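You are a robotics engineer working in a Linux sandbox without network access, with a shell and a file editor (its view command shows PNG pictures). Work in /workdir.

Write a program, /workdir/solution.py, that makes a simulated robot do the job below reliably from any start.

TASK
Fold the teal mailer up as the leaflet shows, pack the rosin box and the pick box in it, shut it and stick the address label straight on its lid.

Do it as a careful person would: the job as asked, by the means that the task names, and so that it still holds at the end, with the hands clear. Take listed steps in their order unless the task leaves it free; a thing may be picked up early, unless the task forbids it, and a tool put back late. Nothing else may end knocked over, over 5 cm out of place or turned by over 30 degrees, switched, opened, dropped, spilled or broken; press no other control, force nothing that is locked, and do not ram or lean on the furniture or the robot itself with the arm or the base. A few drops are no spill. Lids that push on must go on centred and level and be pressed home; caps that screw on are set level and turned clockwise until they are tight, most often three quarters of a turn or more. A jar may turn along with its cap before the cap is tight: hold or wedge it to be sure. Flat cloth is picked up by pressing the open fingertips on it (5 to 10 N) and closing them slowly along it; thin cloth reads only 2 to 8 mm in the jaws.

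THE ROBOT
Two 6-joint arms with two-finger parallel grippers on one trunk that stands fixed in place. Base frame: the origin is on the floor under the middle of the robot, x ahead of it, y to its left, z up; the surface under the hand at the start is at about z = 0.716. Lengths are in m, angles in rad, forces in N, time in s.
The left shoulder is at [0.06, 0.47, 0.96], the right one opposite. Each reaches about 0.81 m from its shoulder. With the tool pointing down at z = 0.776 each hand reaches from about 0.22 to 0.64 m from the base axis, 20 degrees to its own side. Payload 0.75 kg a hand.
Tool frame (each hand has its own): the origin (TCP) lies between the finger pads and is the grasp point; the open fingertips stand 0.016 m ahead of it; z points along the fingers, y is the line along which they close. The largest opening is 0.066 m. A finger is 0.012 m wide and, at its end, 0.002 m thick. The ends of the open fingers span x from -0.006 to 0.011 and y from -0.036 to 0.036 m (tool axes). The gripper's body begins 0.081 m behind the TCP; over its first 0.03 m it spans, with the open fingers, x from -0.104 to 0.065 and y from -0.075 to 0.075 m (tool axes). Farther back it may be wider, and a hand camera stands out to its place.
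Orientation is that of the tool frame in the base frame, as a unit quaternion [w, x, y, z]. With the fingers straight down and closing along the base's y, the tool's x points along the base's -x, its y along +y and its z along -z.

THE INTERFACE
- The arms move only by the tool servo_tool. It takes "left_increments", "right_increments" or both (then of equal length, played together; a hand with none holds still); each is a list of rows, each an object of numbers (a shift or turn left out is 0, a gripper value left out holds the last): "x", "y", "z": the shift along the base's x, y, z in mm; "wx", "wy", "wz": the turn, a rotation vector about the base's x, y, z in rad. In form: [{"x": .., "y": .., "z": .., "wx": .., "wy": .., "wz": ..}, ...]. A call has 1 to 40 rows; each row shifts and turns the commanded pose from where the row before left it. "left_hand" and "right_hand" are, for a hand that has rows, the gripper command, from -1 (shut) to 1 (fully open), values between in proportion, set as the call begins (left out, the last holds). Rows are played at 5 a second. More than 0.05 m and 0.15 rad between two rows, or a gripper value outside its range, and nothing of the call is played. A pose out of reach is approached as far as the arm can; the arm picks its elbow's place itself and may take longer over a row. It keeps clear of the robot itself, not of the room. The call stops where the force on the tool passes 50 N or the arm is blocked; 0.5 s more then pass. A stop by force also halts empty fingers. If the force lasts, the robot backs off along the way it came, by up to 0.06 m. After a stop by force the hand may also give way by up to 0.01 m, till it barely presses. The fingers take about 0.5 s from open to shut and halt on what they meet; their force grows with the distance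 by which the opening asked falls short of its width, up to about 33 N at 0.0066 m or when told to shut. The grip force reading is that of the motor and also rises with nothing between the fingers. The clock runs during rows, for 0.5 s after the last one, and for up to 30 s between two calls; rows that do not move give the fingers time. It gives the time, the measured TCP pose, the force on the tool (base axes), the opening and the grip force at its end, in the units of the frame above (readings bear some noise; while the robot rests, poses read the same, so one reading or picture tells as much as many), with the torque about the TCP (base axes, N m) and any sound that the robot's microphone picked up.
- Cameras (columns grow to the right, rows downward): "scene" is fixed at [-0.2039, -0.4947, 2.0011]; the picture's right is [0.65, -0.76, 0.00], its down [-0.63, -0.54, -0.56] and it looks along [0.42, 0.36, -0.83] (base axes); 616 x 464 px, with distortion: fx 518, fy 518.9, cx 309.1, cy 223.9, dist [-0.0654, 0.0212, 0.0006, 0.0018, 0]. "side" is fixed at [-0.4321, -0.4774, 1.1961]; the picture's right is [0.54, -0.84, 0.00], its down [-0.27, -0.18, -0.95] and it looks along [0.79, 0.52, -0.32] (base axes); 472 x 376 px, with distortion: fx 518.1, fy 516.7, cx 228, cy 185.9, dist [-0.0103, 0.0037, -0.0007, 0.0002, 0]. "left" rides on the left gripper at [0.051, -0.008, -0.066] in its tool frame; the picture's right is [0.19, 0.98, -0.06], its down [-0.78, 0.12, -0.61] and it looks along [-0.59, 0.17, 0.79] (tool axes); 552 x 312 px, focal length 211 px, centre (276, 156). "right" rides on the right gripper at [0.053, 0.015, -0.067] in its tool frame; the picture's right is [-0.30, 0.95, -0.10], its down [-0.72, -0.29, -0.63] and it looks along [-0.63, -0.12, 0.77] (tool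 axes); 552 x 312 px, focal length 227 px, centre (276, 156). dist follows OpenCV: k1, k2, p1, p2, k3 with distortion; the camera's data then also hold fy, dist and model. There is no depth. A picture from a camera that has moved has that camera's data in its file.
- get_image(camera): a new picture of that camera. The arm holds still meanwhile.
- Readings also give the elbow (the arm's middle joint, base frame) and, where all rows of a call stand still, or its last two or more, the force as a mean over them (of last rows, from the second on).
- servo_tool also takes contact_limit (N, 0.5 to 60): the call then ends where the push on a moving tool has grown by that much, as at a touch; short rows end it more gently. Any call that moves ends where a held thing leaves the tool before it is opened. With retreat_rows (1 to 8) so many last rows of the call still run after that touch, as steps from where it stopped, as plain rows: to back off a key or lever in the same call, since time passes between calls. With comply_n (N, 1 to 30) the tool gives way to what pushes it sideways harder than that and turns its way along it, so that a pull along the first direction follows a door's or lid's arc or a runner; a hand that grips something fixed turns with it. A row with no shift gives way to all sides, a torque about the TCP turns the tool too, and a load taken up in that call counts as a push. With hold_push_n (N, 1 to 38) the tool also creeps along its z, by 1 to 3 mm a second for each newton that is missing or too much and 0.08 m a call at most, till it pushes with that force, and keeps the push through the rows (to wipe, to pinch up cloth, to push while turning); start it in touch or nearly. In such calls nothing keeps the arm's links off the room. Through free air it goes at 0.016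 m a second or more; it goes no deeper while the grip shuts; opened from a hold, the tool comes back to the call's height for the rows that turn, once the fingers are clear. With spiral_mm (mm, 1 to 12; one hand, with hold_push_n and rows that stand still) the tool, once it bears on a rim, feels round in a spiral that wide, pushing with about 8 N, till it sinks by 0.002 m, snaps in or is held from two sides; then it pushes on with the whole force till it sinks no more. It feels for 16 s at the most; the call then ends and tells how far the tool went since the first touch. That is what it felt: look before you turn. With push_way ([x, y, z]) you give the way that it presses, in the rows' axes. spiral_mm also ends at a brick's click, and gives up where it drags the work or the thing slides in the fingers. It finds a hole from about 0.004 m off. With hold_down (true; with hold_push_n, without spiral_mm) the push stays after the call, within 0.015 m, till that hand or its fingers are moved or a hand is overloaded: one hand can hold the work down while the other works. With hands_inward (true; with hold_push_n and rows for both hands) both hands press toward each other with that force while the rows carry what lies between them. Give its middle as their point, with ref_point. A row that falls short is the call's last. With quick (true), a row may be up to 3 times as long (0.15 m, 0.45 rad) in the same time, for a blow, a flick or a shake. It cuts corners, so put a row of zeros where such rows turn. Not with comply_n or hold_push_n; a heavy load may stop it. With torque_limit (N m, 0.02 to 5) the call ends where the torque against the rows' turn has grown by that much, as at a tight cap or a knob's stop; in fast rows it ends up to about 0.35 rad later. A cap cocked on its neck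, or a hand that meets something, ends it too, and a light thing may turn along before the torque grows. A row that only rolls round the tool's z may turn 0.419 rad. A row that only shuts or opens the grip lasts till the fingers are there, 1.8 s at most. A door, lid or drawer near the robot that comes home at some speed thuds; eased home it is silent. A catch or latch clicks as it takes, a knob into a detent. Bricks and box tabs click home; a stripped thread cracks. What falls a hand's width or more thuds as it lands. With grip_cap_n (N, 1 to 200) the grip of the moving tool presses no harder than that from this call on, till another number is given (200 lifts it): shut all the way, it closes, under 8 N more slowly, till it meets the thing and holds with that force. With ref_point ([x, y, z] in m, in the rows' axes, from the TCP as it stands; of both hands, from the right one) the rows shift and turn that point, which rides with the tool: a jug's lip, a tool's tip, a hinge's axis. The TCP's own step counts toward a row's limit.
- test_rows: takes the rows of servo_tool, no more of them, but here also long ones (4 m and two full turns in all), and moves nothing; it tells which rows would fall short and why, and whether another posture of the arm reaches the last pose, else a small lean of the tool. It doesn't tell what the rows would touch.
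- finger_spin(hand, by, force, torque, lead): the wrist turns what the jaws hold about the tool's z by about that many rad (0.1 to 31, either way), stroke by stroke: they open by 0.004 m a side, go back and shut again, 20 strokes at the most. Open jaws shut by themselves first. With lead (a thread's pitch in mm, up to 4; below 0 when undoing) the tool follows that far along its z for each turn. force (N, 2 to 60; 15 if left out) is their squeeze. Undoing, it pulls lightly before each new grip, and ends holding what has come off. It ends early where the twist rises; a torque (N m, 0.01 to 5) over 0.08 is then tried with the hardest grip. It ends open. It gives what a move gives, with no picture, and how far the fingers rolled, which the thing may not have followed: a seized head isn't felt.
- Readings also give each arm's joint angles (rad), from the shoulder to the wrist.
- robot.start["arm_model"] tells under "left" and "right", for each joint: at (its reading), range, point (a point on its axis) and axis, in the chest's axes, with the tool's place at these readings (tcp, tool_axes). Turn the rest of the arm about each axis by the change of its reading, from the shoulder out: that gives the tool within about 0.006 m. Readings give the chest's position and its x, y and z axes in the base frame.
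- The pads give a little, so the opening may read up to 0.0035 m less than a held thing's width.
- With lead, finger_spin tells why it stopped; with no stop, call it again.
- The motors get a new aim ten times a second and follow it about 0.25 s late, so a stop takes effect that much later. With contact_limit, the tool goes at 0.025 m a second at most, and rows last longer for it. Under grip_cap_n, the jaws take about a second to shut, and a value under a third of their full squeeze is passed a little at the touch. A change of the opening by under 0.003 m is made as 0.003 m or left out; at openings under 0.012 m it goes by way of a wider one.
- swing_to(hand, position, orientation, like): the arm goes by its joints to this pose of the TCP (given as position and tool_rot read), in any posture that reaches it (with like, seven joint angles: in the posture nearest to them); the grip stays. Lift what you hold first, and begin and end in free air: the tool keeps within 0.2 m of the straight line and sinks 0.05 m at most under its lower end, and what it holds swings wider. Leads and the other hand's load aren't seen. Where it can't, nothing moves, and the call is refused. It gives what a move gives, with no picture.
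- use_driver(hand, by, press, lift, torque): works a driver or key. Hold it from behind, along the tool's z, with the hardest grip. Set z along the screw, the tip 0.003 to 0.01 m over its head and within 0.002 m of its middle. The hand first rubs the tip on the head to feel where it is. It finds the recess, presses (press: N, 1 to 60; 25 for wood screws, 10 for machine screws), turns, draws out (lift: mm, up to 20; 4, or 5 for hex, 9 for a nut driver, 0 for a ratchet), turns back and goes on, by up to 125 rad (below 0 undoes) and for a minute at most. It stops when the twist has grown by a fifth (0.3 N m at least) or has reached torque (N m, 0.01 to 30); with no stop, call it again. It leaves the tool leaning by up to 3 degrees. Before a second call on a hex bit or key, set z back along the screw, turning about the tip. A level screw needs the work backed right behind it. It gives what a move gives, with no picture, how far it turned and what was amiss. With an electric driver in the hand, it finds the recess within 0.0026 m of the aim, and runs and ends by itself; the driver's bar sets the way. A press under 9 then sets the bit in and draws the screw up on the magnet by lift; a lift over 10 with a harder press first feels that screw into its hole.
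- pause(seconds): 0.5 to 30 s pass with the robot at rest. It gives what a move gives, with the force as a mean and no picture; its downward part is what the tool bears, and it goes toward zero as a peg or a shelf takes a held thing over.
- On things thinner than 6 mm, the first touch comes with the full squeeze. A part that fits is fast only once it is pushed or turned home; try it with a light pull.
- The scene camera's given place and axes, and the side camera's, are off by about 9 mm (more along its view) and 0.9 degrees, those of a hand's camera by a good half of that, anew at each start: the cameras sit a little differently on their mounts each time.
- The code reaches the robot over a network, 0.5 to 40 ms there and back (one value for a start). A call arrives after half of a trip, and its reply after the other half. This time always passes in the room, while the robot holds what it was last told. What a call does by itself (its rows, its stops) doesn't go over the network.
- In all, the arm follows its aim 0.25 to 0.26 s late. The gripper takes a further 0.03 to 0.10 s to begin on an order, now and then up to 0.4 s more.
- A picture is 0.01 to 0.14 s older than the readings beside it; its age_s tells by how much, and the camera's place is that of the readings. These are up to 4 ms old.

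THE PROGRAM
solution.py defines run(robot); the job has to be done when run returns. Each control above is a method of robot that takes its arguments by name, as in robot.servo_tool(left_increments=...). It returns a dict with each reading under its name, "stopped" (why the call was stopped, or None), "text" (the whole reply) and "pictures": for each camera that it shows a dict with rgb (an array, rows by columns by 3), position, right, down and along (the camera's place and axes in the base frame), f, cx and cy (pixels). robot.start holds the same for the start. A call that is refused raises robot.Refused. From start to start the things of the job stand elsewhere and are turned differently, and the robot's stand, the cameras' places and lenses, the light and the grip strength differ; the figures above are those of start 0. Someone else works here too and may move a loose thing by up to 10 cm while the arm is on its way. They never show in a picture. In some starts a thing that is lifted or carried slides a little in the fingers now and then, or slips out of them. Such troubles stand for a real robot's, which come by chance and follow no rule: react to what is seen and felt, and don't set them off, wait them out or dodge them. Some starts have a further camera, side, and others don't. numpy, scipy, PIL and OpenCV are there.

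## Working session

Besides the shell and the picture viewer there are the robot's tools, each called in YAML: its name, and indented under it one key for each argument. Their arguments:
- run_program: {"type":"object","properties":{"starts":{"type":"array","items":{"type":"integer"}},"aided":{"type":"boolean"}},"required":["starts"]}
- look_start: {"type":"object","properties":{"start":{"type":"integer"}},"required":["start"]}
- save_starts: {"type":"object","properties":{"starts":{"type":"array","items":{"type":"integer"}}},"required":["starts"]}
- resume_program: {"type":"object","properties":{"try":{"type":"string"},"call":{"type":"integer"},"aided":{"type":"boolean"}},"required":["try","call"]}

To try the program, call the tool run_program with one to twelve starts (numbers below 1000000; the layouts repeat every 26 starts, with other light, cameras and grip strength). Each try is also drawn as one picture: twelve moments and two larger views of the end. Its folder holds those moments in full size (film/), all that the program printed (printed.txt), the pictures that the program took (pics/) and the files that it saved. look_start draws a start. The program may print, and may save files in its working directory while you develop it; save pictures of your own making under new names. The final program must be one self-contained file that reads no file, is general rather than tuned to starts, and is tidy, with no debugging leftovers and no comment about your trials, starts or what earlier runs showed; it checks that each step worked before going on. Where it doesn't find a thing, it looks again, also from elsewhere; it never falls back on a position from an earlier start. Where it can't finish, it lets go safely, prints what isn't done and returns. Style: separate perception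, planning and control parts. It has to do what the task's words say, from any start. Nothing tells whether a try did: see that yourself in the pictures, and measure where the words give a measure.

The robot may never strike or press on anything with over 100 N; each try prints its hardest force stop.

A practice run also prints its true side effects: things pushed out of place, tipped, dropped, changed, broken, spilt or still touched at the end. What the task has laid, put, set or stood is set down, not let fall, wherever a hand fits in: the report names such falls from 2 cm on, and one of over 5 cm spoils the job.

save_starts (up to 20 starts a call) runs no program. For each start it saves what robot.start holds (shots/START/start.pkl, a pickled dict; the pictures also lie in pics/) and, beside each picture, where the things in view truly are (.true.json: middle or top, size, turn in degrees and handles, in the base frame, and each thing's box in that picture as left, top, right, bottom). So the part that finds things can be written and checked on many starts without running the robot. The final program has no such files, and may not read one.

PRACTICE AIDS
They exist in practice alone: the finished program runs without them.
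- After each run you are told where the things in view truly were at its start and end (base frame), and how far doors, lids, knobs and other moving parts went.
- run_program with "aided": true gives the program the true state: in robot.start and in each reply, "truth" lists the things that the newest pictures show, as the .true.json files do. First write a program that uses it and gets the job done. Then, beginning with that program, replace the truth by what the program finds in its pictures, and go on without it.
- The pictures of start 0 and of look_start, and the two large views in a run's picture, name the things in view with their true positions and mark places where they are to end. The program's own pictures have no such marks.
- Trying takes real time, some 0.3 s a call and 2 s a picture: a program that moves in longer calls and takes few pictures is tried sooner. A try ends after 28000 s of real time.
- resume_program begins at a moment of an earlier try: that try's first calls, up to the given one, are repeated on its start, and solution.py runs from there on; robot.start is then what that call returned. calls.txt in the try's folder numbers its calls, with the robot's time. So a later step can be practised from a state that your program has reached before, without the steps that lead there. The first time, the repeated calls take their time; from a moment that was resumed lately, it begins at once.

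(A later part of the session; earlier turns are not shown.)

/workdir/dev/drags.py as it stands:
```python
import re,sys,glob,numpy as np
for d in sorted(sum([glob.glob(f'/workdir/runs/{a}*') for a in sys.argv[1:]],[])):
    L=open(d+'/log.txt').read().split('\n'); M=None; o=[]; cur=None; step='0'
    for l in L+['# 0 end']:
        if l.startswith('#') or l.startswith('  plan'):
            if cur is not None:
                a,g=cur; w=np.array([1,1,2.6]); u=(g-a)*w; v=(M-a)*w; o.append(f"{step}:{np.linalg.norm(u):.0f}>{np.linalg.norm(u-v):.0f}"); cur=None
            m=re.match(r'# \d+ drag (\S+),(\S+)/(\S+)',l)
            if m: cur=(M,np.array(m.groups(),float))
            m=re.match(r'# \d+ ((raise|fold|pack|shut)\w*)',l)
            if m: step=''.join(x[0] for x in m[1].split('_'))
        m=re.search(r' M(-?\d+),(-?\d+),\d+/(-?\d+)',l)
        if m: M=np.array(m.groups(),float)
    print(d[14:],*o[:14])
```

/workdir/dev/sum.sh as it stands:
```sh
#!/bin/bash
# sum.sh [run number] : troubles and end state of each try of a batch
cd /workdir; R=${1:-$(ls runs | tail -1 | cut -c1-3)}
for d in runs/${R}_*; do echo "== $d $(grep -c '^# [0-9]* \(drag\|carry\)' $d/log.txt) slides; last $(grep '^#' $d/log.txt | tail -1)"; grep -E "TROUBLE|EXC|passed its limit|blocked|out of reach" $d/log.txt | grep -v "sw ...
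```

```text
truly, parts that move: teal mailer left back ear turns from 90 (shut) to 0 (open) degrees: 0 at the start, -29.8 to 168.3 on the way, 100.3 at the end; teal mailer left wall top turns from 90 (shut) to 0 (open) degrees: 0 at the start, -0.1 to 1.3 on the way, 0.7 at the end; teal mailer left inner wall turns from 90 (shut) to 0 (open) degrees: 0 at the start, -0.1 to 0.1 on the way, -0.1 at the end; teal mailer left outer wall turns from 90 (shut) to 0 (open) degrees: -0 at the start, -0.1 to 0.1 on the way, 0 at the end; teal mailer left lid wing turns from 90 (shut) to 0 (open) degrees: 0 at the start, -1.5 to 1.5 on the way, 1.2 at the end; teal mailer left front ear turns from 90 (shut) to 0 (open) degrees: -0 at the start, -49.5 to -0 on the way, -25.5 at the end; teal mailer back wall turns from 90 (shut) to 0 (open) degrees: -0 at the start, -0 to 148.9 on the way, 92.7 at the end; teal mailer lid turns from 90 (shut) to 0 (open) degrees: -0 at the start, -1.8 to 0.8 on the way, 0.4 at the end
Trying again to raise the back wall: the pick box is not where it was.
Trying again to raise the front wall: a move was cut short.
Trying again to fold the left ears in: a move was cut short.
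Trying again to fold the left ears in: a move was cut short.
Trying again to fold the left ears in: a move was cut short.
Trying again to fold the left ears in: a move was cut short.

start 55: the program ran to its end; ended at 1207 s after 586 calls; force stops 0; side effects: none; picture: runs/101_start55/film.png
truly, at the start (base frame, m): teal mailer middle [0.329, -0.173, 0.724], turned -88.0 degrees; rosin box middle [0.344, 0.181, 0.733], turned -124.0 degrees; teal mailer inside top [0.333, -0.173, 0.726], turned -88.0 degrees; pick box middle [0.439, 0.17, 0.732], turned 140.0 degrees; address label middle [0.272, -0.466, 0.798], turned -111.0 degrees; teal mailer left inner wall middle [0.322, 0.021, 0.724], turned to 0.0 degrees (shut 90.0, open 0.0); teal mailer left wall top middle [0.323, -0.014, 0.724], turned to 0.0 degrees (shut 90.0, open 0.0); teal mailer left outer wall middle [0.324, -0.049, 0.724], turned to -0.0 degrees (shut 90.0, open 0.0); teal mailer left back ear middle [0.409, -0.057, 0.724], turned to 0.0 degrees (shut 90.0, open 0.0); teal mailer left front ear middle [0.241, -0.063, 0.724], turned to -0.0 degrees (shut 90.0, open 0.0); teal mailer left lid wing middle [0.495, -0.062, 0.724], turned to 0.0 degrees (shut 90.0, open 0.0); teal mailer back wall middle [0.415, -0.17, 0.724], turned to -0.0 degrees (shut 90.0, open 0.0); teal mailer front wall middle [0.244, -0.177, 0.724], turned to 0.0 degrees (shut 90.0, open 0.0); teal mailer right back ear middle [0.417, -0.284, 0.724], turned to 0.0 degrees (shut 90.0, open 0.0); teal mailer right wall top middle [0.335, -0.333, 0.724], turned to 0.0 degrees (shut 90.0, open 0.0); teal mailer right inner wall middle [0.336, -0.367, 0.724], turned to 0.0 degrees (shut 90.0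, open 0.0)
truly, at the end (base frame, m): address label middle [0.394, -0.004, 0.787], turned -94.0 degrees; teal mailer left wall top middle [0.397, 0.106, 0.787], turned to 93.4 degrees (shut 90.0, open 0.0); teal mailer right wall top middle [0.393, -0.074, 0.787], turned to 93.2 degrees (shut 90.0, open 0.0); teal mailer left outer wall middle [0.397, 0.11, 0.756], turned to 89.6 degrees (shut 90.0, open 0.0); teal mailer right outer wall middle [0.393, -0.077, 0.756], turned to 89.6 degrees (shut 90.0, open 0.0); teal mailer left inner wall middle [0.396, 0.102, 0.756], turned to 86.0 degrees (shut 90.0, open 0.0); teal mailer left lid wing middle [0.398, 0.096, 0.762], turned to 94.0 degrees (shut 90.0, open 0.0); teal mailer right inner wall middle [0.393, -0.07, 0.756], turned to 86.1 degrees (shut 90.0, open 0.0); teal mailer right lid wing middle [0.395, -0.065, 0.762], turned to 91.9 degrees (shut 90.0, open 0.0); teal mailer lid middle [0.395, 0.016, 0.785], turned to 91.5 degrees (shut 90.0, open 0.0); teal mailer front wall middle [0.341, 0.017, 0.755], turned to 89.4 degrees (shut 90.0, open 0.0); teal mailer back wall middle [0.448, 0.015, 0.756], turned to 91.0 degrees (shut 90.0, open 0.0); label feeder middle [0.349, -0.49, 0.76], turned -96.0 degrees; mailer leaflet middle [0.758, 0.314, 0.855], turned -106.0 degrees
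truly, parts that move: teal mailer left inner wall turns from 90 (shut) to 0 (open) degrees: 0 at the start, -0.1 to 119.1 on the way, 86 at the end; teal mailer left wall top turns from 90 (shut) to 0 (open) degrees: 0 at the start, -0.1 to 98.3 on the way, 93.4 at the end; teal mailer left outer wall turns from 90 (shut) to 0 (open) degrees: -0 at the start, -0.1 to 90.5 on the way, 89.6 at the end; teal mailer left back ear turns from 90 (shut) to 0 (open) degrees: 0 at the start, -34.6 to 172 on the way, 89.5 at the end; teal mailer left front ear turns from 90 (shut) to 0 (open) degrees: -0 at the start, -52.7 to 167.5 on the way, 89.5 at the end; teal mailer left lid wing turns from 90 (shut) to 0 (open) degrees: 0 at the start, -0.8 to 172 on the way, 94 at the end; teal mailer back wall turns from 90 (shut) to 0 (open) degrees: -0 at the start, -0 to 144.1 on the way, 91 at the end; teal mailer front wall turns from 90 (shut) to 0 (open) degrees: 0 at the start, 0 to 154.8 on the way, 89.4 at the end

start 57: the program ran to its end; ended at 1275 s after 626 calls; force stops 0; side effects: none; picture: runs/101_start57/film.png
truly, at the start (base frame, m): teal mailer middle [0.323, -0.123, 0.714], turned -99.0 degrees; rosin box middle [0.356, 0.169, 0.724], turned -96.0 degrees; teal mailer inside top [0.327, -0.124, 0.716], turned -99.0 degrees; pick box middle [0.46, 0.108, 0.723], turned -180.0 degrees; address label middle [0.248, -0.436, 0.788], turned -95.0 degrees; teal mailer left inner wall middle [0.354, 0.069, 0.714], turned to 0.0 degrees (shut 90.0, open 0.0); teal mailer left wall top middle [0.349, 0.035, 0.714], turned to 0.0 degrees (shut 90.0, open 0.0); teal mailer left outer wall middle [0.343, 0.0, 0.714], turned to -0.0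 degrees (shut 90.0, open 0.0); teal mailer left front ear middle [0.258, 0.003, 0.714], turned to -0.0 degrees (shut 90.0, open 0.0); teal mailer left back ear middle [0.424, -0.024, 0.714], turned to 0.0 degrees (shut 90.0, open 0.0); teal mailer right outer wall middle [0.304, -0.246, 0.714], turned to -0.0 degrees (shut 90.0, open 0.0); teal mailer right back ear middle [0.389, -0.249, 0.714], turned to 0.0 degrees (shut 90.0, open 0.0); teal mailer right wall top middle [0.298, -0.281, 0.714], turned to 0.0 degrees (shut 90.0, open 0.0); teal mailer right inner wall middle [0.293, -0.315, 0.714], turned to 0.0 degrees (shut 90.0, open 0.0); teal mailer back wall middle [0.408, -0.136, 0.714], turned to -0.0 degrees (shut 90.0, open 0.0); teal mailer right front ear middle [0.223, -0.222, 0.714], turned to -0.0 degrees (shut 90.0, open 0.0)
truly, at the end (base frame, m): address label middle [0.392, -0.021, 0.777], turned -83.0 degrees; teal mailer left wall top middle [0.37, 0.087, 0.777], turned to 93.1 degrees (shut 90.0, open 0.0); teal mailer right wall top middle [0.401, -0.09, 0.777], turned to 93.3 degrees (shut 90.0, open 0.0); teal mailer left outer wall middle [0.37, 0.091, 0.746], turned to 89.6 degrees (shut 90.0, open 0.0); teal mailer left inner wall middle [0.371, 0.084, 0.746], turned to 86.2 degrees (shut 90.0, open 0.0); teal mailer left lid wing middle [0.373, 0.078, 0.752], turned to 92.8 degrees (shut 90.0, open 0.0); teal mailer right outer wall middle [0.401, -0.094, 0.746], turned to 89.6 degrees (shut 90.0, open 0.0); teal mailer right inner wall middle [0.4, -0.087, 0.746], turned to 86.1 degrees (shut 90.0, open 0.0); teal mailer right lid wing middle [0.4, -0.08, 0.752], turned to 94.3 degrees (shut 90.0, open 0.0); label feeder middle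 [0.321, -0.444, 0.75], turned -82.0 degrees; teal mailer lid middle [0.386, -0.001, 0.775], turned to 91.5 degrees (shut 90.0, open 0.0); teal mailer front wall middle [0.332, -0.011, 0.745], turned to 89.4 degrees (shut 90.0, open 0.0); mailer leaflet middle [0.658, 0.378, 0.845], turned -89.0 degrees
truly, parts that move: teal mailer left inner wall turns from 90 (shut) to 0 (open) degrees: 0 at the start, -0.1 to 119.3 on the way, 86.2 at the end; teal mailer left wall top turns from 90 (shut) to 0 (open) degrees: 0 at the start, -0.7 to 95 on the way, 93.1 at the end; teal mailer left outer wall turns from 90 (shut) to 0 (open) degrees: -0 at the start, -1 to 90.7 on the way, 89.6 at the end; teal mailer left front ear turns from 90 (shut) to 0 (open) degrees: -0 at the start, -51.1 to 165.7 on the way, 89.5 at the end; teal mailer left back ear turns from 90 (shut) to 0 (open) degrees: 0 at the start, -33.6 to 166.2 on the way, 89.9 at the end; teal mailer right outer wall turns from 90 (shut) to 0 (open) degrees: -0 at the start, -0.1 to 90.4 on the way, 89.6 at the end; teal mailer right back ear turns from 90 (shut) to 0 (open) degrees: 0 at the start, -31.1 to 166.3 on the way, 89.6 at the end; teal mailer right wall top turns from 90 (shut) to 0 (open) degrees: 0 at the start, -0.3 to 98.4 on the way, 93.3 at the end
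Trying again to raise the back wall: the rosin box is not where it was.

start 66: the program ran to its end; ended at 1253 s after 607 calls; force stops 0; side effects: none; picture: runs/101_start66/film.png
truly, at the start (base frame, m): teal mailer middle [0.314, -0.022, 0.718], turned -128.0 degrees; rosin box middle [0.353, 0.271, 0.728], turned -127.0 degrees; teal mailer inside top [0.317, -0.025, 0.719], turned -128.0 degrees; pick box middle [0.474, 0.27, 0.726], turned 116.0 degrees; address label middle [0.277, -0.346, 0.792], turned -104.0 degrees; teal mailer left front ear middle [0.319, 0.119, 0.718], turned to -0.0 degrees (shut 90.0, open 0.0); teal mailer left inner wall middle [0.435, 0.13, 0.718], turned to 0.0 degrees (shut 90.0, open 0.0); teal mailer left wall top middle [0.413, 0.103, 0.718], turned to 0.0 degrees (shut 90.0, open 0.0); teal mailer left outer wall middle [0.392, 0.076, 0.718], turned to -0.0 degrees (shut 90.0, open 0.0); teal mailer right back ear middle [0.309, -0.164, 0.718], turned to 0.0 degrees (shut 90.0, open 0.0); teal mailer front wall middle [0.247, 0.031, 0.718], turned to 0.0 degrees (shut 90.0, open 0.0); teal mailer back wall middle [0.381, -0.075, 0.718], turned to -0.0 degrees (shut 90.0, open 0.0); teal mailer left back ear middle [0.451, 0.015, 0.718], turned to 0.0 degrees (shut 90.0, open 0.0); teal mailer right outer wall middle [0.236, -0.12, 0.718], turned to -0.0 degrees (shut 90.0, open 0.0); teal mailer right lid wing middle [0.382, -0.21, 0.718], turned to 0.0 degrees (shut 90.0, open 0.0); teal mailer lid middle [0.447, -0.128, 0.718], turned to -0.0 degrees (shut 90.0, open 0.0)
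truly, at the end (base frame, m): address label middle [0.393, -0.012, 0.781], turned -89.0 degrees; teal mailer left wall top middle [0.389, 0.096, 0.781], turned to 93.1 degrees (shut 90.0, open 0.0); teal mailer right wall top middle [0.39, -0.085, 0.781], turned to 93.3 degrees (shut 90.0, open 0.0); label feeder middle [0.339, -0.365, 0.754], turned -92.0 degrees; teal mailer left outer wall middle [0.389, 0.099, 0.75], turned to 89.6 degrees (shut 90.0, open 0.0); teal mailer right outer wall middle [0.39, -0.088, 0.75], turned to 89.6 degrees (shut 90.0, open 0.0); teal mailer left inner wall middle [0.389, 0.092, 0.75], turned to 86.3 degrees (shut 90.0, open 0.0); teal mailer right inner wall middle [0.39, -0.081, 0.75], turned to 86.0 degrees (shut 90.0, open 0.0); teal mailer left lid wing middle [0.39, 0.086, 0.756], turned to 92.4 degrees (shut 90.0, open 0.0); teal mailer right lid wing middle [0.391, -0.075, 0.756], turned to 93.3 degrees (shut 90.0, open 0.0); teal mailer lid middle [0.39, 0.005, 0.779], turned to 91.5 degrees (shut 90.0, open 0.0); teal mailer front wall middle [0.335, 0.005, 0.749], turned to 89.4 degrees (shut 90.0, open 0.0); teal mailer back wall middle [0.443, 0.006, 0.75], turned to 91.0 degrees (shut 90.0, open 0.0)
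truly, parts that move: teal mailer left front ear turns from 90 (shut) to 0 (open) degrees: -0 at the start, -30.8 to 167.1 on the way, 89.5 at the end; teal mailer left inner wall turns from 90 (shut) to 0 (open) degrees: 0 at the start, -0.1 to 119.2 on the way, 86.3 at the end; teal mailer left wall top turns from 90 (shut) to 0 (open) degrees: 0 at the start, -0.5 to 97.9 on the way, 93.1 at the end; teal mailer left outer wall turns from 90 (shut) to 0 (open) degrees: -0 at the start, -0.1 to 90.4 on the way, 89.6 at the end; teal mailer right back ear turns from 90 (shut) to 0 (open) degrees: 0 at the start, -32.3 to 166.2 on the way, 89.5 at the end; teal mailer front wall turns from 90 (shut) to 0 (open) degrees: 0 at the start, 0 to 149.2 on the way, 89.4 at the end; teal mailer back wall turns from 90 (shut) to 0 (open) degrees: -0 at the start, -0 to 149.6 on the way, 91 at the end; teal mailer left back ear turns from 90 (shut) to 0 (open) degrees: 0 at the start, -34.3 to 167.6 on the way, 89.5 at the end

start 72: the program ran to its end; ended at 1306 s after 618 calls; force stops 0; side effects: none; picture: runs/101_start72/film.png
truly, at the start (base frame, m): teal mailer middle [0.281, -0.003, 0.715], turned -93.0 degrees; rosin box middle [0.225, 0.305, 0.725], turned -90.0 degrees; teal mailer inside top [0.285, -0.003, 0.716], turned -93.0 degrees; pick box middle [0.394, 0.264, 0.723], turned 140.0 degrees; address label middle [0.252, -0.345, 0.788], turned -70.0 degrees; teal mailer left inner wall middle [0.29, 0.191, 0.715], turned to 0.0 degrees (shut 90.0, open 0.0); teal mailer left back ear middle [0.371, 0.107, 0.715], turned to 0.0 degrees (shut 90.0, open 0.0); teal mailer left wall top middle [0.289, 0.157, 0.715], turned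 to 0.0 degrees (shut 90.0, open 0.0); teal mailer left outer wall middle [0.287, 0.122, 0.715], turned to -0.0 degrees (shut 90.0, open 0.0); teal mailer left lid wing middle [0.456, 0.095, 0.715], turned to 0.0 degrees (shut 90.0, open 0.0); teal mailer left front ear middle [0.203, 0.115, 0.715], turned to -0.0 degrees (shut 90.0, open 0.0); teal mailer back wall middle [0.367, -0.007, 0.715], turned to -0.0 degrees (shut 90.0, open 0.0); teal mailer lid middle [0.451, -0.01, 0.715], turned to -0.0 degrees (shut 90.0, open 0.0); teal mailer right outer wall middle [0.276, -0.127, 0.715], turned to -0.0 degrees (shut 90.0, open 0.0); teal mailer right wall top middle [0.274, -0.162, 0.715], turned to 0.0 degrees (shut 90.0, open 0.0); teal mailer right front ear middle [0.192, -0.112, 0.715], turned to -0.0 degrees (shut 90.0, open 0.0)
truly, at the end (base frame, m): address label middle [0.356, 0.003, 0.777], turned -89.0 degrees; label feeder middle [0.295, -0.33, 0.751], turned -68.0 degrees; teal mailer left wall top middle [0.345, 0.115, 0.778], turned to 93.1 degrees (shut 90.0, open 0.0); teal mailer right wall top middle [0.358, -0.065, 0.778], turned to 93.1 degrees (shut 90.0, open 0.0); teal mailer left outer wall middle [0.345, 0.118, 0.746], turned to 89.6 degrees (shut 90.0, open 0.0); teal mailer right outer wall middle [0.358, -0.069, 0.746], turned to 89.6 degrees (shut 90.0, open 0.0); teal mailer left inner wall middle [0.346, 0.111, 0.746], turned to 86.3 degrees (shut 90.0, open 0.0); teal mailer left lid wing middle [0.347, 0.106, 0.752], turned to 92.2 degrees (shut 90.0, open 0.0); teal mailer right inner wall middle [0.358, -0.062, 0.746], turned to 86.2 degrees (shut 90.0, open 0.0); teal mailer right lid wing middle [0.359, -0.056, 0.752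], turned to 92.4 degrees (shut 90.0, open 0.0); teal mailer lid middle [0.352, 0.025, 0.775], turned to 91.5 degrees (shut 90.0, open 0.0); teal mailer front wall middle [0.297, 0.021, 0.746], turned to 89.4 degrees (shut 90.0, open 0.0); teal mailer back wall middle [0.405, 0.028, 0.746], turned to 91.0 degrees (shut 90.0, open 0.0); mailer leaflet middle [0.595, 0.43, 0.846], turned -98.0 degrees
truly, parts that move: teal mailer left inner wall turns from 90 (shut) to 0 (open) degrees: 0 at the start, -0.1 to 119.3 on the way, 86.3 at the end; teal mailer left back ear turns from 90 (shut) to 0 (open) degrees: 0 at the start, -34 to 166.3 on the way, 89.5 at the end; teal mailer left wall top turns from 90 (shut) to 0 (open) degrees: 0 at the start, -0.2 to 97.6 on the way, 93.1 at the end; teal mailer left outer wall turns from 90 (shut) to 0 (open) degrees: -0 at the start, -0.1 to 90.4 on the way, 89.6 at the end; teal mailer left lid wing turns from 90 (shut) to 0 (open) degrees: 0 at the start, -1.6 to 165.6 on the way, 92.2 at the end; teal mailer left front ear turns from 90 (shut) to 0 (open) degrees: -0 at the start, -37.3 to 164.7 on the way, 89.5 at the end; teal mailer back wall turns from 90 (shut) to 0 (open) degrees: -0 at the start, -0 to 143.3 on the way, 91 at the end; teal mailer lid turns from 90 (shut) to 0 (open) degrees: -0 at the start, -4.1 to 91.5 on the way, 91.5 at the end

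start 97: the program ran to its end; ended at 1282 s after 632 calls; force stops 0; side effects: none; picture: runs/101_start97/film.png
truly, at the start (base frame, m): teal mailer middle [0.309, 0.104, 0.723], turned -87.0 degrees; rosin box middle [0.378, 0.304, 0.732], turned -77.0 degrees; teal mailer inside top [0.313, 0.104, 0.724], turned -87.0 degrees; pick box middle [0.477, 0.3, 0.732], turned -99.0 degrees; address label middle [0.271, -0.239, 0.796], turned -125.0 degrees; teal mailer left inner wall middle [0.297, 0.298, 0.723], turned to 0.0 degrees (shut 90.0, open 0.0); teal mailer left wall top middle [0.299, 0.264, 0.723], turned to 0.0 degrees (shut 90.0, open 0.0); teal mailer left back ear middle [0.386, 0.223, 0.723], turned to 0.0 degrees (shut 90.0, open 0.0); teal mailer left lid wing middle [0.472, 0.219, 0.723], turned to 0.0 degrees (shut 90.0, open 0.0); teal mailer left outer wall middle [0.301, 0.229, 0.723], turned to -0.0 degrees (shut 90.0, open 0.0); teal mailer right outer wall middle [0.316, -0.021, 0.723], turned to -0.0 degrees (shut 90.0, open 0.0); teal mailer right wall top middle [0.318, -0.055, 0.723], turned to 0.0 degrees (shut 90.0, open 0.0); teal mailer right front ear middle [0.232, -0.014, 0.723], turned to -0.0 degrees (shut 90.0, open 0.0); teal mailer right inner wall middle [0.32, -0.09, 0.723], turned to 0.0 degrees (shut 90.0, open 0.0); teal mailer right back ear middle [0.4, -0.004, 0.723], turned to 0.0 degrees (shut 90.0, open 0.0); teal mailer front wall middle [0.224, 0.099, 0.723], turned to 0.0 degrees (shut 90.0, open 0.0)
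truly, at the end (base frame, m): teal mailer middle [0.448, 0.02, 0.723], turned -84.0 degrees; rosin box middle [0.441, 0.053, 0.735], turned 96.0 degrees; teal mailer inside top [0.452, 0.02, 0.724], turned -84.0 degrees; pick box middle [0.447, -0.004, 0.735], turned 96.0 degrees; address label middle [0.271, -0.239, 0.796], turned -125.0 degrees; teal mailer left wall top middle [0.438, 0.109, 0.786], turned to 93.1 degrees (shut 90.0, open 0.0); teal mailer left outer wall middle [0.438, 0.113, 0.755], turned to 89.6 degrees (shut 90.0, open 0.0); teal mailer left inner wall middle [0.439, 0.105, 0.754], turned to 86.2 degrees (shut 90.0, open 0.0); teal mailer left lid wing middle [0.471, 0.103, 0.839], turned to 94.5 degrees (shut 90.0, open 0.0); teal mailer back wall middle [0.501, 0.025, 0.754], turned to 90.1 degrees (shut 90.0, open 0.0); teal mailer lid middle [0.502, 0.025, 0.838], turned to -0.9 degrees (shut 90.0, open 0.0); teal mailer front wall middle [0.394, 0.014, 0.754], turned to 89.5 degrees (shut 90.0, open 0.0); label feeder middle [0.304, -0.262, 0.759], turned -125.0 degrees; teal mailer tuck flap middle [0.481, 0.023, 0.907], turned to 53.8 degrees (shut 90.0, open 0.0); teal mailer right lid wing middle [0.487, -0.058, 0.839], turned to 92.8 degrees (shut 90.0, open 0.0); teal mailer right wall top middle [0.457, -0.07, 0.786], turned to 93.3 degrees (shut 90.0, open 0.0)
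truly, parts that move: teal mailer left inner wall turns from 90 (shut) to 0 (open) degrees: 0 at the start, -0.1 to 118.9 on the way, 86.2 at the end; teal mailer left wall top turns from 90 (shut) to 0 (open) degrees: 0 at the start, -0.5 to 98 on the way, 93.1 at the end; teal mailer left back ear turns from 90 (shut) to 0 (open) degrees: 0 at the start, -32.2 to 172 on the way, 89.5 at the end; teal mailer left lid wing turns from 90 (shut) to 0 (open) degrees: 0 at the start, -16.1 to 172 on the way, 94.5 at the end; teal mailer left outer wall turns from 90 (shut) to 0 (open) degrees: -0 at the start, -0.1 to 90.4 on the way, 89.6 at the end; teal mailer right outer wall turns from 90 (shut) to 0 (open) degrees: -0 at the start, -0.1 to 90.5 on the way, 89.6 at the end; teal mailer right wall top turns from 90 (shut) to 0 (open) degrees: 0 at the start, -0.2 to 98.4 on the way, 93.3 at the end; teal mailer right front ear turns from 90 (shut) to 0 (open) degrees: -0 at the start, -31 to 165.2 on the way, 89.5 at the end
Trying again to shut the lid: a hand cannot reach where it has to go.
Trying again to shut the lid: a hand cannot reach where it has to go.
Trying again to shut the lid: a hand cannot reach where it has to go.
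Trying again to shut the lid: a hand cannot reach where it has to go.

start 56: the program ran to its end; ended at 1197 s after 577 calls; force stops 0; side effects: none; picture: runs/101_start56/film.png
truly, at the start (base frame, m): teal mailer middle [0.334, -0.063, 0.722], turned -101.0 degrees; rosin box middle [0.232, 0.219, 0.732], turned -75.0 degrees; teal mailer inside top [0.338, -0.063, 0.724], turned -101.0 degrees; pick box middle [0.33, 0.224, 0.731], turned 91.0 degrees; address label middle [0.354, -0.413, 0.796], turned -59.0 degrees; teal mailer left wall top middle [0.365, 0.094, 0.722], turned to 0.0 degrees (shut 90.0, open 0.0); teal mailer left inner wall middle [0.371, 0.128, 0.722], turned to 0.0 degrees (shut 90.0, open 0.0); teal mailer left outer wall middle [0.358, 0.06, 0.722], turned to -0.0 degrees (shut 90.0, open 0.0); teal mailer left back ear middle [0.438, 0.033, 0.722], turned to 0.0 degrees (shut 90.0, open 0.0); teal mailer left front ear middle [0.273, 0.065, 0.722], turned to -0.0 degrees (shut 90.0, open 0.0); teal mailer left lid wing middle [0.521, 0.009, 0.722], turned to 0.0 degrees (shut 90.0, open 0.0); teal mailer back wall middle [0.419, -0.079, 0.722], turned to -0.0 degrees (shut 90.0, open 0.0); teal mailer front wall middle [0.251, -0.047, 0.722], turned to 0.0 degrees (shut 90.0, open 0.0); teal mailer lid middle [0.501, -0.094, 0.722], turned to -0.0 degrees (shut 90.0, open 0.0); teal mailer right outer wall middle [0.311, -0.185, 0.722], turned to -0.0 degrees (shut 90.0, open 0.0); teal mailer right back ear middle [0.396, -0.19, 0.722], turned to 0.0 degrees (shut 90.0, open 0.0)
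truly, at the end (base frame, m): address label middle [0.4, -0.021, 0.785], turned -89.0 degrees; teal mailer left wall top middle [0.398, 0.09, 0.785], turned to 93.3 degrees (shut 90.0, open 0.0); teal mailer right wall top middle [0.4, -0.091, 0.785], turned to 93.3 degrees (shut 90.0, open 0.0); teal mailer left outer wall middle [0.398, 0.093, 0.754], turned to 89.6 degrees (shut 90.0, open 0.0); teal mailer right outer wall middle [0.4, -0.094, 0.754], turned to 89.6 degrees (shut 90.0, open 0.0); teal mailer left inner wall middle [0.398, 0.086, 0.754], turned to 86.1 degrees (shut 90.0, open 0.0); teal mailer left lid wing middle [0.4, 0.081, 0.76], turned to 92.5 degrees (shut 90.0, open 0.0); teal mailer right inner wall middle [0.4, -0.087, 0.754], turned to 86.0 degrees (shut 90.0, open 0.0); teal mailer right lid wing middle [0.401, -0.081, 0.76], turned to 93.1 degrees (shut 90.0, open 0.0); label feeder middle [0.389, -0.392, 0.758], turned -59.0 degrees; teal mailer lid middle [0.4, 0.0, 0.783], turned to 91.5 degrees (shut 90.0, open 0.0); teal mailer front wall middle [0.345, -0.001, 0.754], turned to 89.4 degrees (shut 90.0, open 0.0); mailer leaflet middle [0.537, 0.494, 0.854], turned -76.0 degrees
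truly, parts that move: teal mailer left wall top turns from 90 (shut) to 0 (open) degrees: 0 at the start, -0.1 to 98 on the way, 93.3 at the end; teal mailer left inner wall turns from 90 (shut) to 0 (open) degrees: 0 at the start, -0.1 to 119.2 on the way, 86.1 at the end; teal mailer left outer wall turns from 90 (shut) to 0 (open) degrees: -0 at the start, -0.1 to 90.4 on the way, 89.6 at the end; teal mailer left back ear turns from 90 (shut) to 0 (open) degrees: 0 at the start, -33.8 to 165.7 on the way, 89.5 at the end; teal mailer left front ear turns from 90 (shut) to 0 (open) degrees: -0 at the start, -28.9 to 166.4 on the way, 89.5 at the end; teal mailer left lid wing turns from 90 (shut) to 0 (open) degrees: 0 at the start, 0 to 166.6 on the way, 92.5 at the end; teal mailer back wall turns from 90 (shut) to 0 (open) degrees: -0 at the start, -0 to 149.5 on the way, 91 at the end; teal mailer front wall turns from 90 (shut) to 0 (open) degrees: 0 at the start, 0 to 148.8 on the way, 89.4 at the end

start 61: the program ran to its end; ended at 1278 s after 616 calls; force stops 0; side effects: none; picture: runs/101_start61/film.png
truly, at the start (base frame, m): teal mailer middle [0.273, -0.071, 0.731], turned -81.0 degrees; rosin box middle [0.26, 0.251, 0.741], turned -62.0 degrees; teal mailer inside top [0.277, -0.071, 0.733], turned -81.0 degrees; pick box middle [0.383, 0.3, 0.739], turned 56.0 degrees; address label middle [0.334, -0.361, 0.805], turned -89.0 degrees; teal mailer left lid wing middle [0.424, 0.059, 0.731], turned to 0.0 degrees (shut 90.0, open 0.0); teal mailer left back ear middle [0.338, 0.054, 0.731], turned to 0.0 degrees (shut 90.0, open 0.0); teal mailer right back ear middle [0.374, -0.17, 0.731], turned to 0.0 degrees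 (shut 90.0, open 0.0); teal mailer right outer wall middle [0.292, -0.195, 0.731], turned to -0.0 degrees (shut 90.0, open 0.0); teal mailer right wall top middle [0.298, -0.229, 0.731], turned to 0.0 degrees (shut 90.0, open 0.0); teal mailer left inner wall middle [0.242, 0.12, 0.731], turned to 0.0 degrees (shut 90.0, open 0.0); label feeder middle [0.374, -0.36, 0.767], turned -89.0 degrees; teal mailer right inner wall middle [0.303, -0.263, 0.731], turned to 0.0 degrees (shut 90.0, open 0.0); teal mailer left wall top middle [0.248, 0.086, 0.731], turned to 0.0 degrees (shut 90.0, open 0.0); teal mailer right lid wing middle [0.457, -0.149, 0.731], turned to 0.0 degrees (shut 90.0, open 0.0); teal mailer left outer wall middle [0.253, 0.052, 0.731], turned to -0.0 degrees (shut 90.0, open 0.0)
truly, at the end (base frame, m): address label middle [0.406, -0.012, 0.794], turned -86.0 degrees; teal mailer left wall top middle [0.39, 0.099, 0.794], turned to 93.3 degrees (shut 90.0, open 0.0); teal mailer right wall top middle [0.412, -0.08, 0.794], turned to 93.7 degrees (shut 90.0, open 0.0); label feeder middle [0.374, -0.36, 0.767], turned -89.0 degrees; teal mailer left outer wall middle [0.389, 0.102, 0.763], turned to 89.6 degrees (shut 90.0, open 0.0); teal mailer left inner wall middle [0.39, 0.095, 0.763], turned to 86.0 degrees (shut 90.0, open 0.0); teal mailer right outer wall middle [0.412, -0.083, 0.763], turned to 89.6 degrees (shut 90.0, open 0.0); teal mailer left lid wing middle [0.392, 0.09, 0.769], turned to 92.8 degrees (shut 90.0, open 0.0); teal mailer right inner wall middle [0.411, -0.076, 0.763], turned to 85.6 degrees (shut 90.0, open 0.0); teal mailer right lid wing middle [0.412, -0.071, 0.769], turned to 92.3 degrees (shut 90.0, open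 0.0); teal mailer lid middle [0.401, 0.009, 0.792], turned to 91.5 degrees (shut 90.0, open 0.0); teal mailer front wall middle [0.347, 0.003, 0.762], turned to 89.4 degrees (shut 90.0, open 0.0); mailer leaflet middle [0.575, 0.49, 0.862], turned -78.0 degrees
truly, parts that move: teal mailer left lid wing turns from 90 (shut) to 0 (open) degrees: 0 at the start, -14.5 to 166.6 on the way, 92.8 at the end; teal mailer left back ear turns from 90 (shut) to 0 (open) degrees: 0 at the start, -32.5 to 165 on the way, 89.5 at the end; teal mailer right back ear turns from 90 (shut) to 0 (open) degrees: 0 at the start, -30.1 to 166.5 on the way, 89.5 at the end; teal mailer right outer wall turns from 90 (shut) to 0 (open) degrees: -0 at the start, -0.1 to 90.4 on the way, 89.6 at the end; teal mailer right wall top turns from 90 (shut) to 0 (open) degrees: 0 at the start, -0.3 to 98.4 on the way, 93.7 at the end; teal mailer left inner wall turns from 90 (shut) to 0 (open) degrees: 0 at the start, -0.1 to 119.6 on the way, 86 at the end; teal mailer right inner wall turns from 90 (shut) to 0 (open) degrees: 0 at the start, 0 to 119.5 on the way, 85.6 at the end; teal mailer left wall top turns from 90 (shut) to 0 (open) degrees: 0 at the start, -0.2 to 95 on the way, 93.3 at the end
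```

```bash
cd /workdir; sed -i 's/"TROUBLE|WRONG|EXC/"TROUBLE|EXC/' dev/sum.sh; dev/sum.sh; python3 dev/drags.py 101
```

```text
== runs/101_start101 8 slides; last # 675 press_label right
== runs/101_start32 6 slides; last # 609 fold_ears left
TROUBLE 59 the pick box is not where it was < take_box clear_boxes
231 R 55,-88,12 e0,0,7 | right hand out of reach, approached as far as the arm can: row 4 (row 4: the arm would meet the robot's body; short
TROUBLE 231 a move was cut short < raise_front_wall perform
232 R 54,-87,12 e-11,7,-84 | right hand out of reach, approached as far as the arm can: row 1 (row 1: the arm would meet the robot's body; s
TROUBLE 232 a move was cut short < back_off recover
444 L -130,-106,68 e-30,0,52 w0.0 | left hand out of reach, approached as far as the arm can: row 7 (row 7: the arm would meet the robot's b
TROUBLE 444 a move was cut short < fold_ears perform
445 L -130,-106,68 e58,0,-58 w22.0 | left hand out of reach, approached as far as the arm can: row 1 (row 1: the arm would meet the robot's 
== runs/101_start54 3 slides; last # 578 press_label left
== runs/101_start55 2 slides; last # 573 press_label left
== runs/101_start56 3 slides; last # 564 press_label left
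== runs/101_start57 3 slides; last # 613 press_label left
TROUBLE 76 the rosin box is not where it was < take_box clear_boxes
== runs/101_start61 5 slides; last # 603 press_label left
== runs/101_start66 4 slides; last # 594 press_label left
== runs/101_start72 5 slides; last # 605 press_label left
== runs/101_start97 9 slides; last # 631 drag 415,0/-82
TROUBLE 524 a hand cannot reach where it has to go < drag make_room
TROUBLE 551 a hand cannot reach where it has to go < drag make_room
TROUBLE 578 a hand cannot reach where it has to go < drag make_room
TROUBLE 605 a hand cannot reach where it has to go < drag make_room
TROUBLE 632 a hand cannot reach where it has to go < drag make_room
EXC Trouble('a hand cannot reach where it has to go') work>do_next_step>make_room>g>drag>fly>_move>move
101_start101 0:78>57 0:57>47 rbw:58>25 fbw:31>26 fbw:26>18 fbw:18>16 fbw:16>17 fe:32>11
101_start32 rbw:40>6 rbw:63>14 rfw:45>6 rfw:32>3 fbw:55>13 fbw:13>1
101_start54 0:124>16 ffw:117>8 fe:39>3
101_start55 0:197>20 0:20>1
101_start56 0:95>6 fbw:19>9 fe:18>4
101_start57 0:98>17 0:17>4 fbw:36>6
101_start61 0:124>3 0:37>3 fbw:14>6 ffw:21>5 fs:18>6
101_start66 0:122>14 0:31>2 fbw:23>4 fs:13>6
101_start72 0:104>8 0:15>6 ffw:90>15 fe:115>12 fw:39>2
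101_start97 0:85>6 rfw:13>7 fe:91>21 fe:80>7 fw:39>39 fw:39>39 fw:39>39 fw:39>39 fw:39>39
```

```bash
cd /workdir && wc -l src/*.py
```

```text
    97 src/a_geometry.py
   206 src/b_models.py
   636 src/c_perception.py
   209 src/d_control.py
   245 src/e_planning.py
   693 src/f_skills.py
   215 src/g_job.py
  2301 total
```

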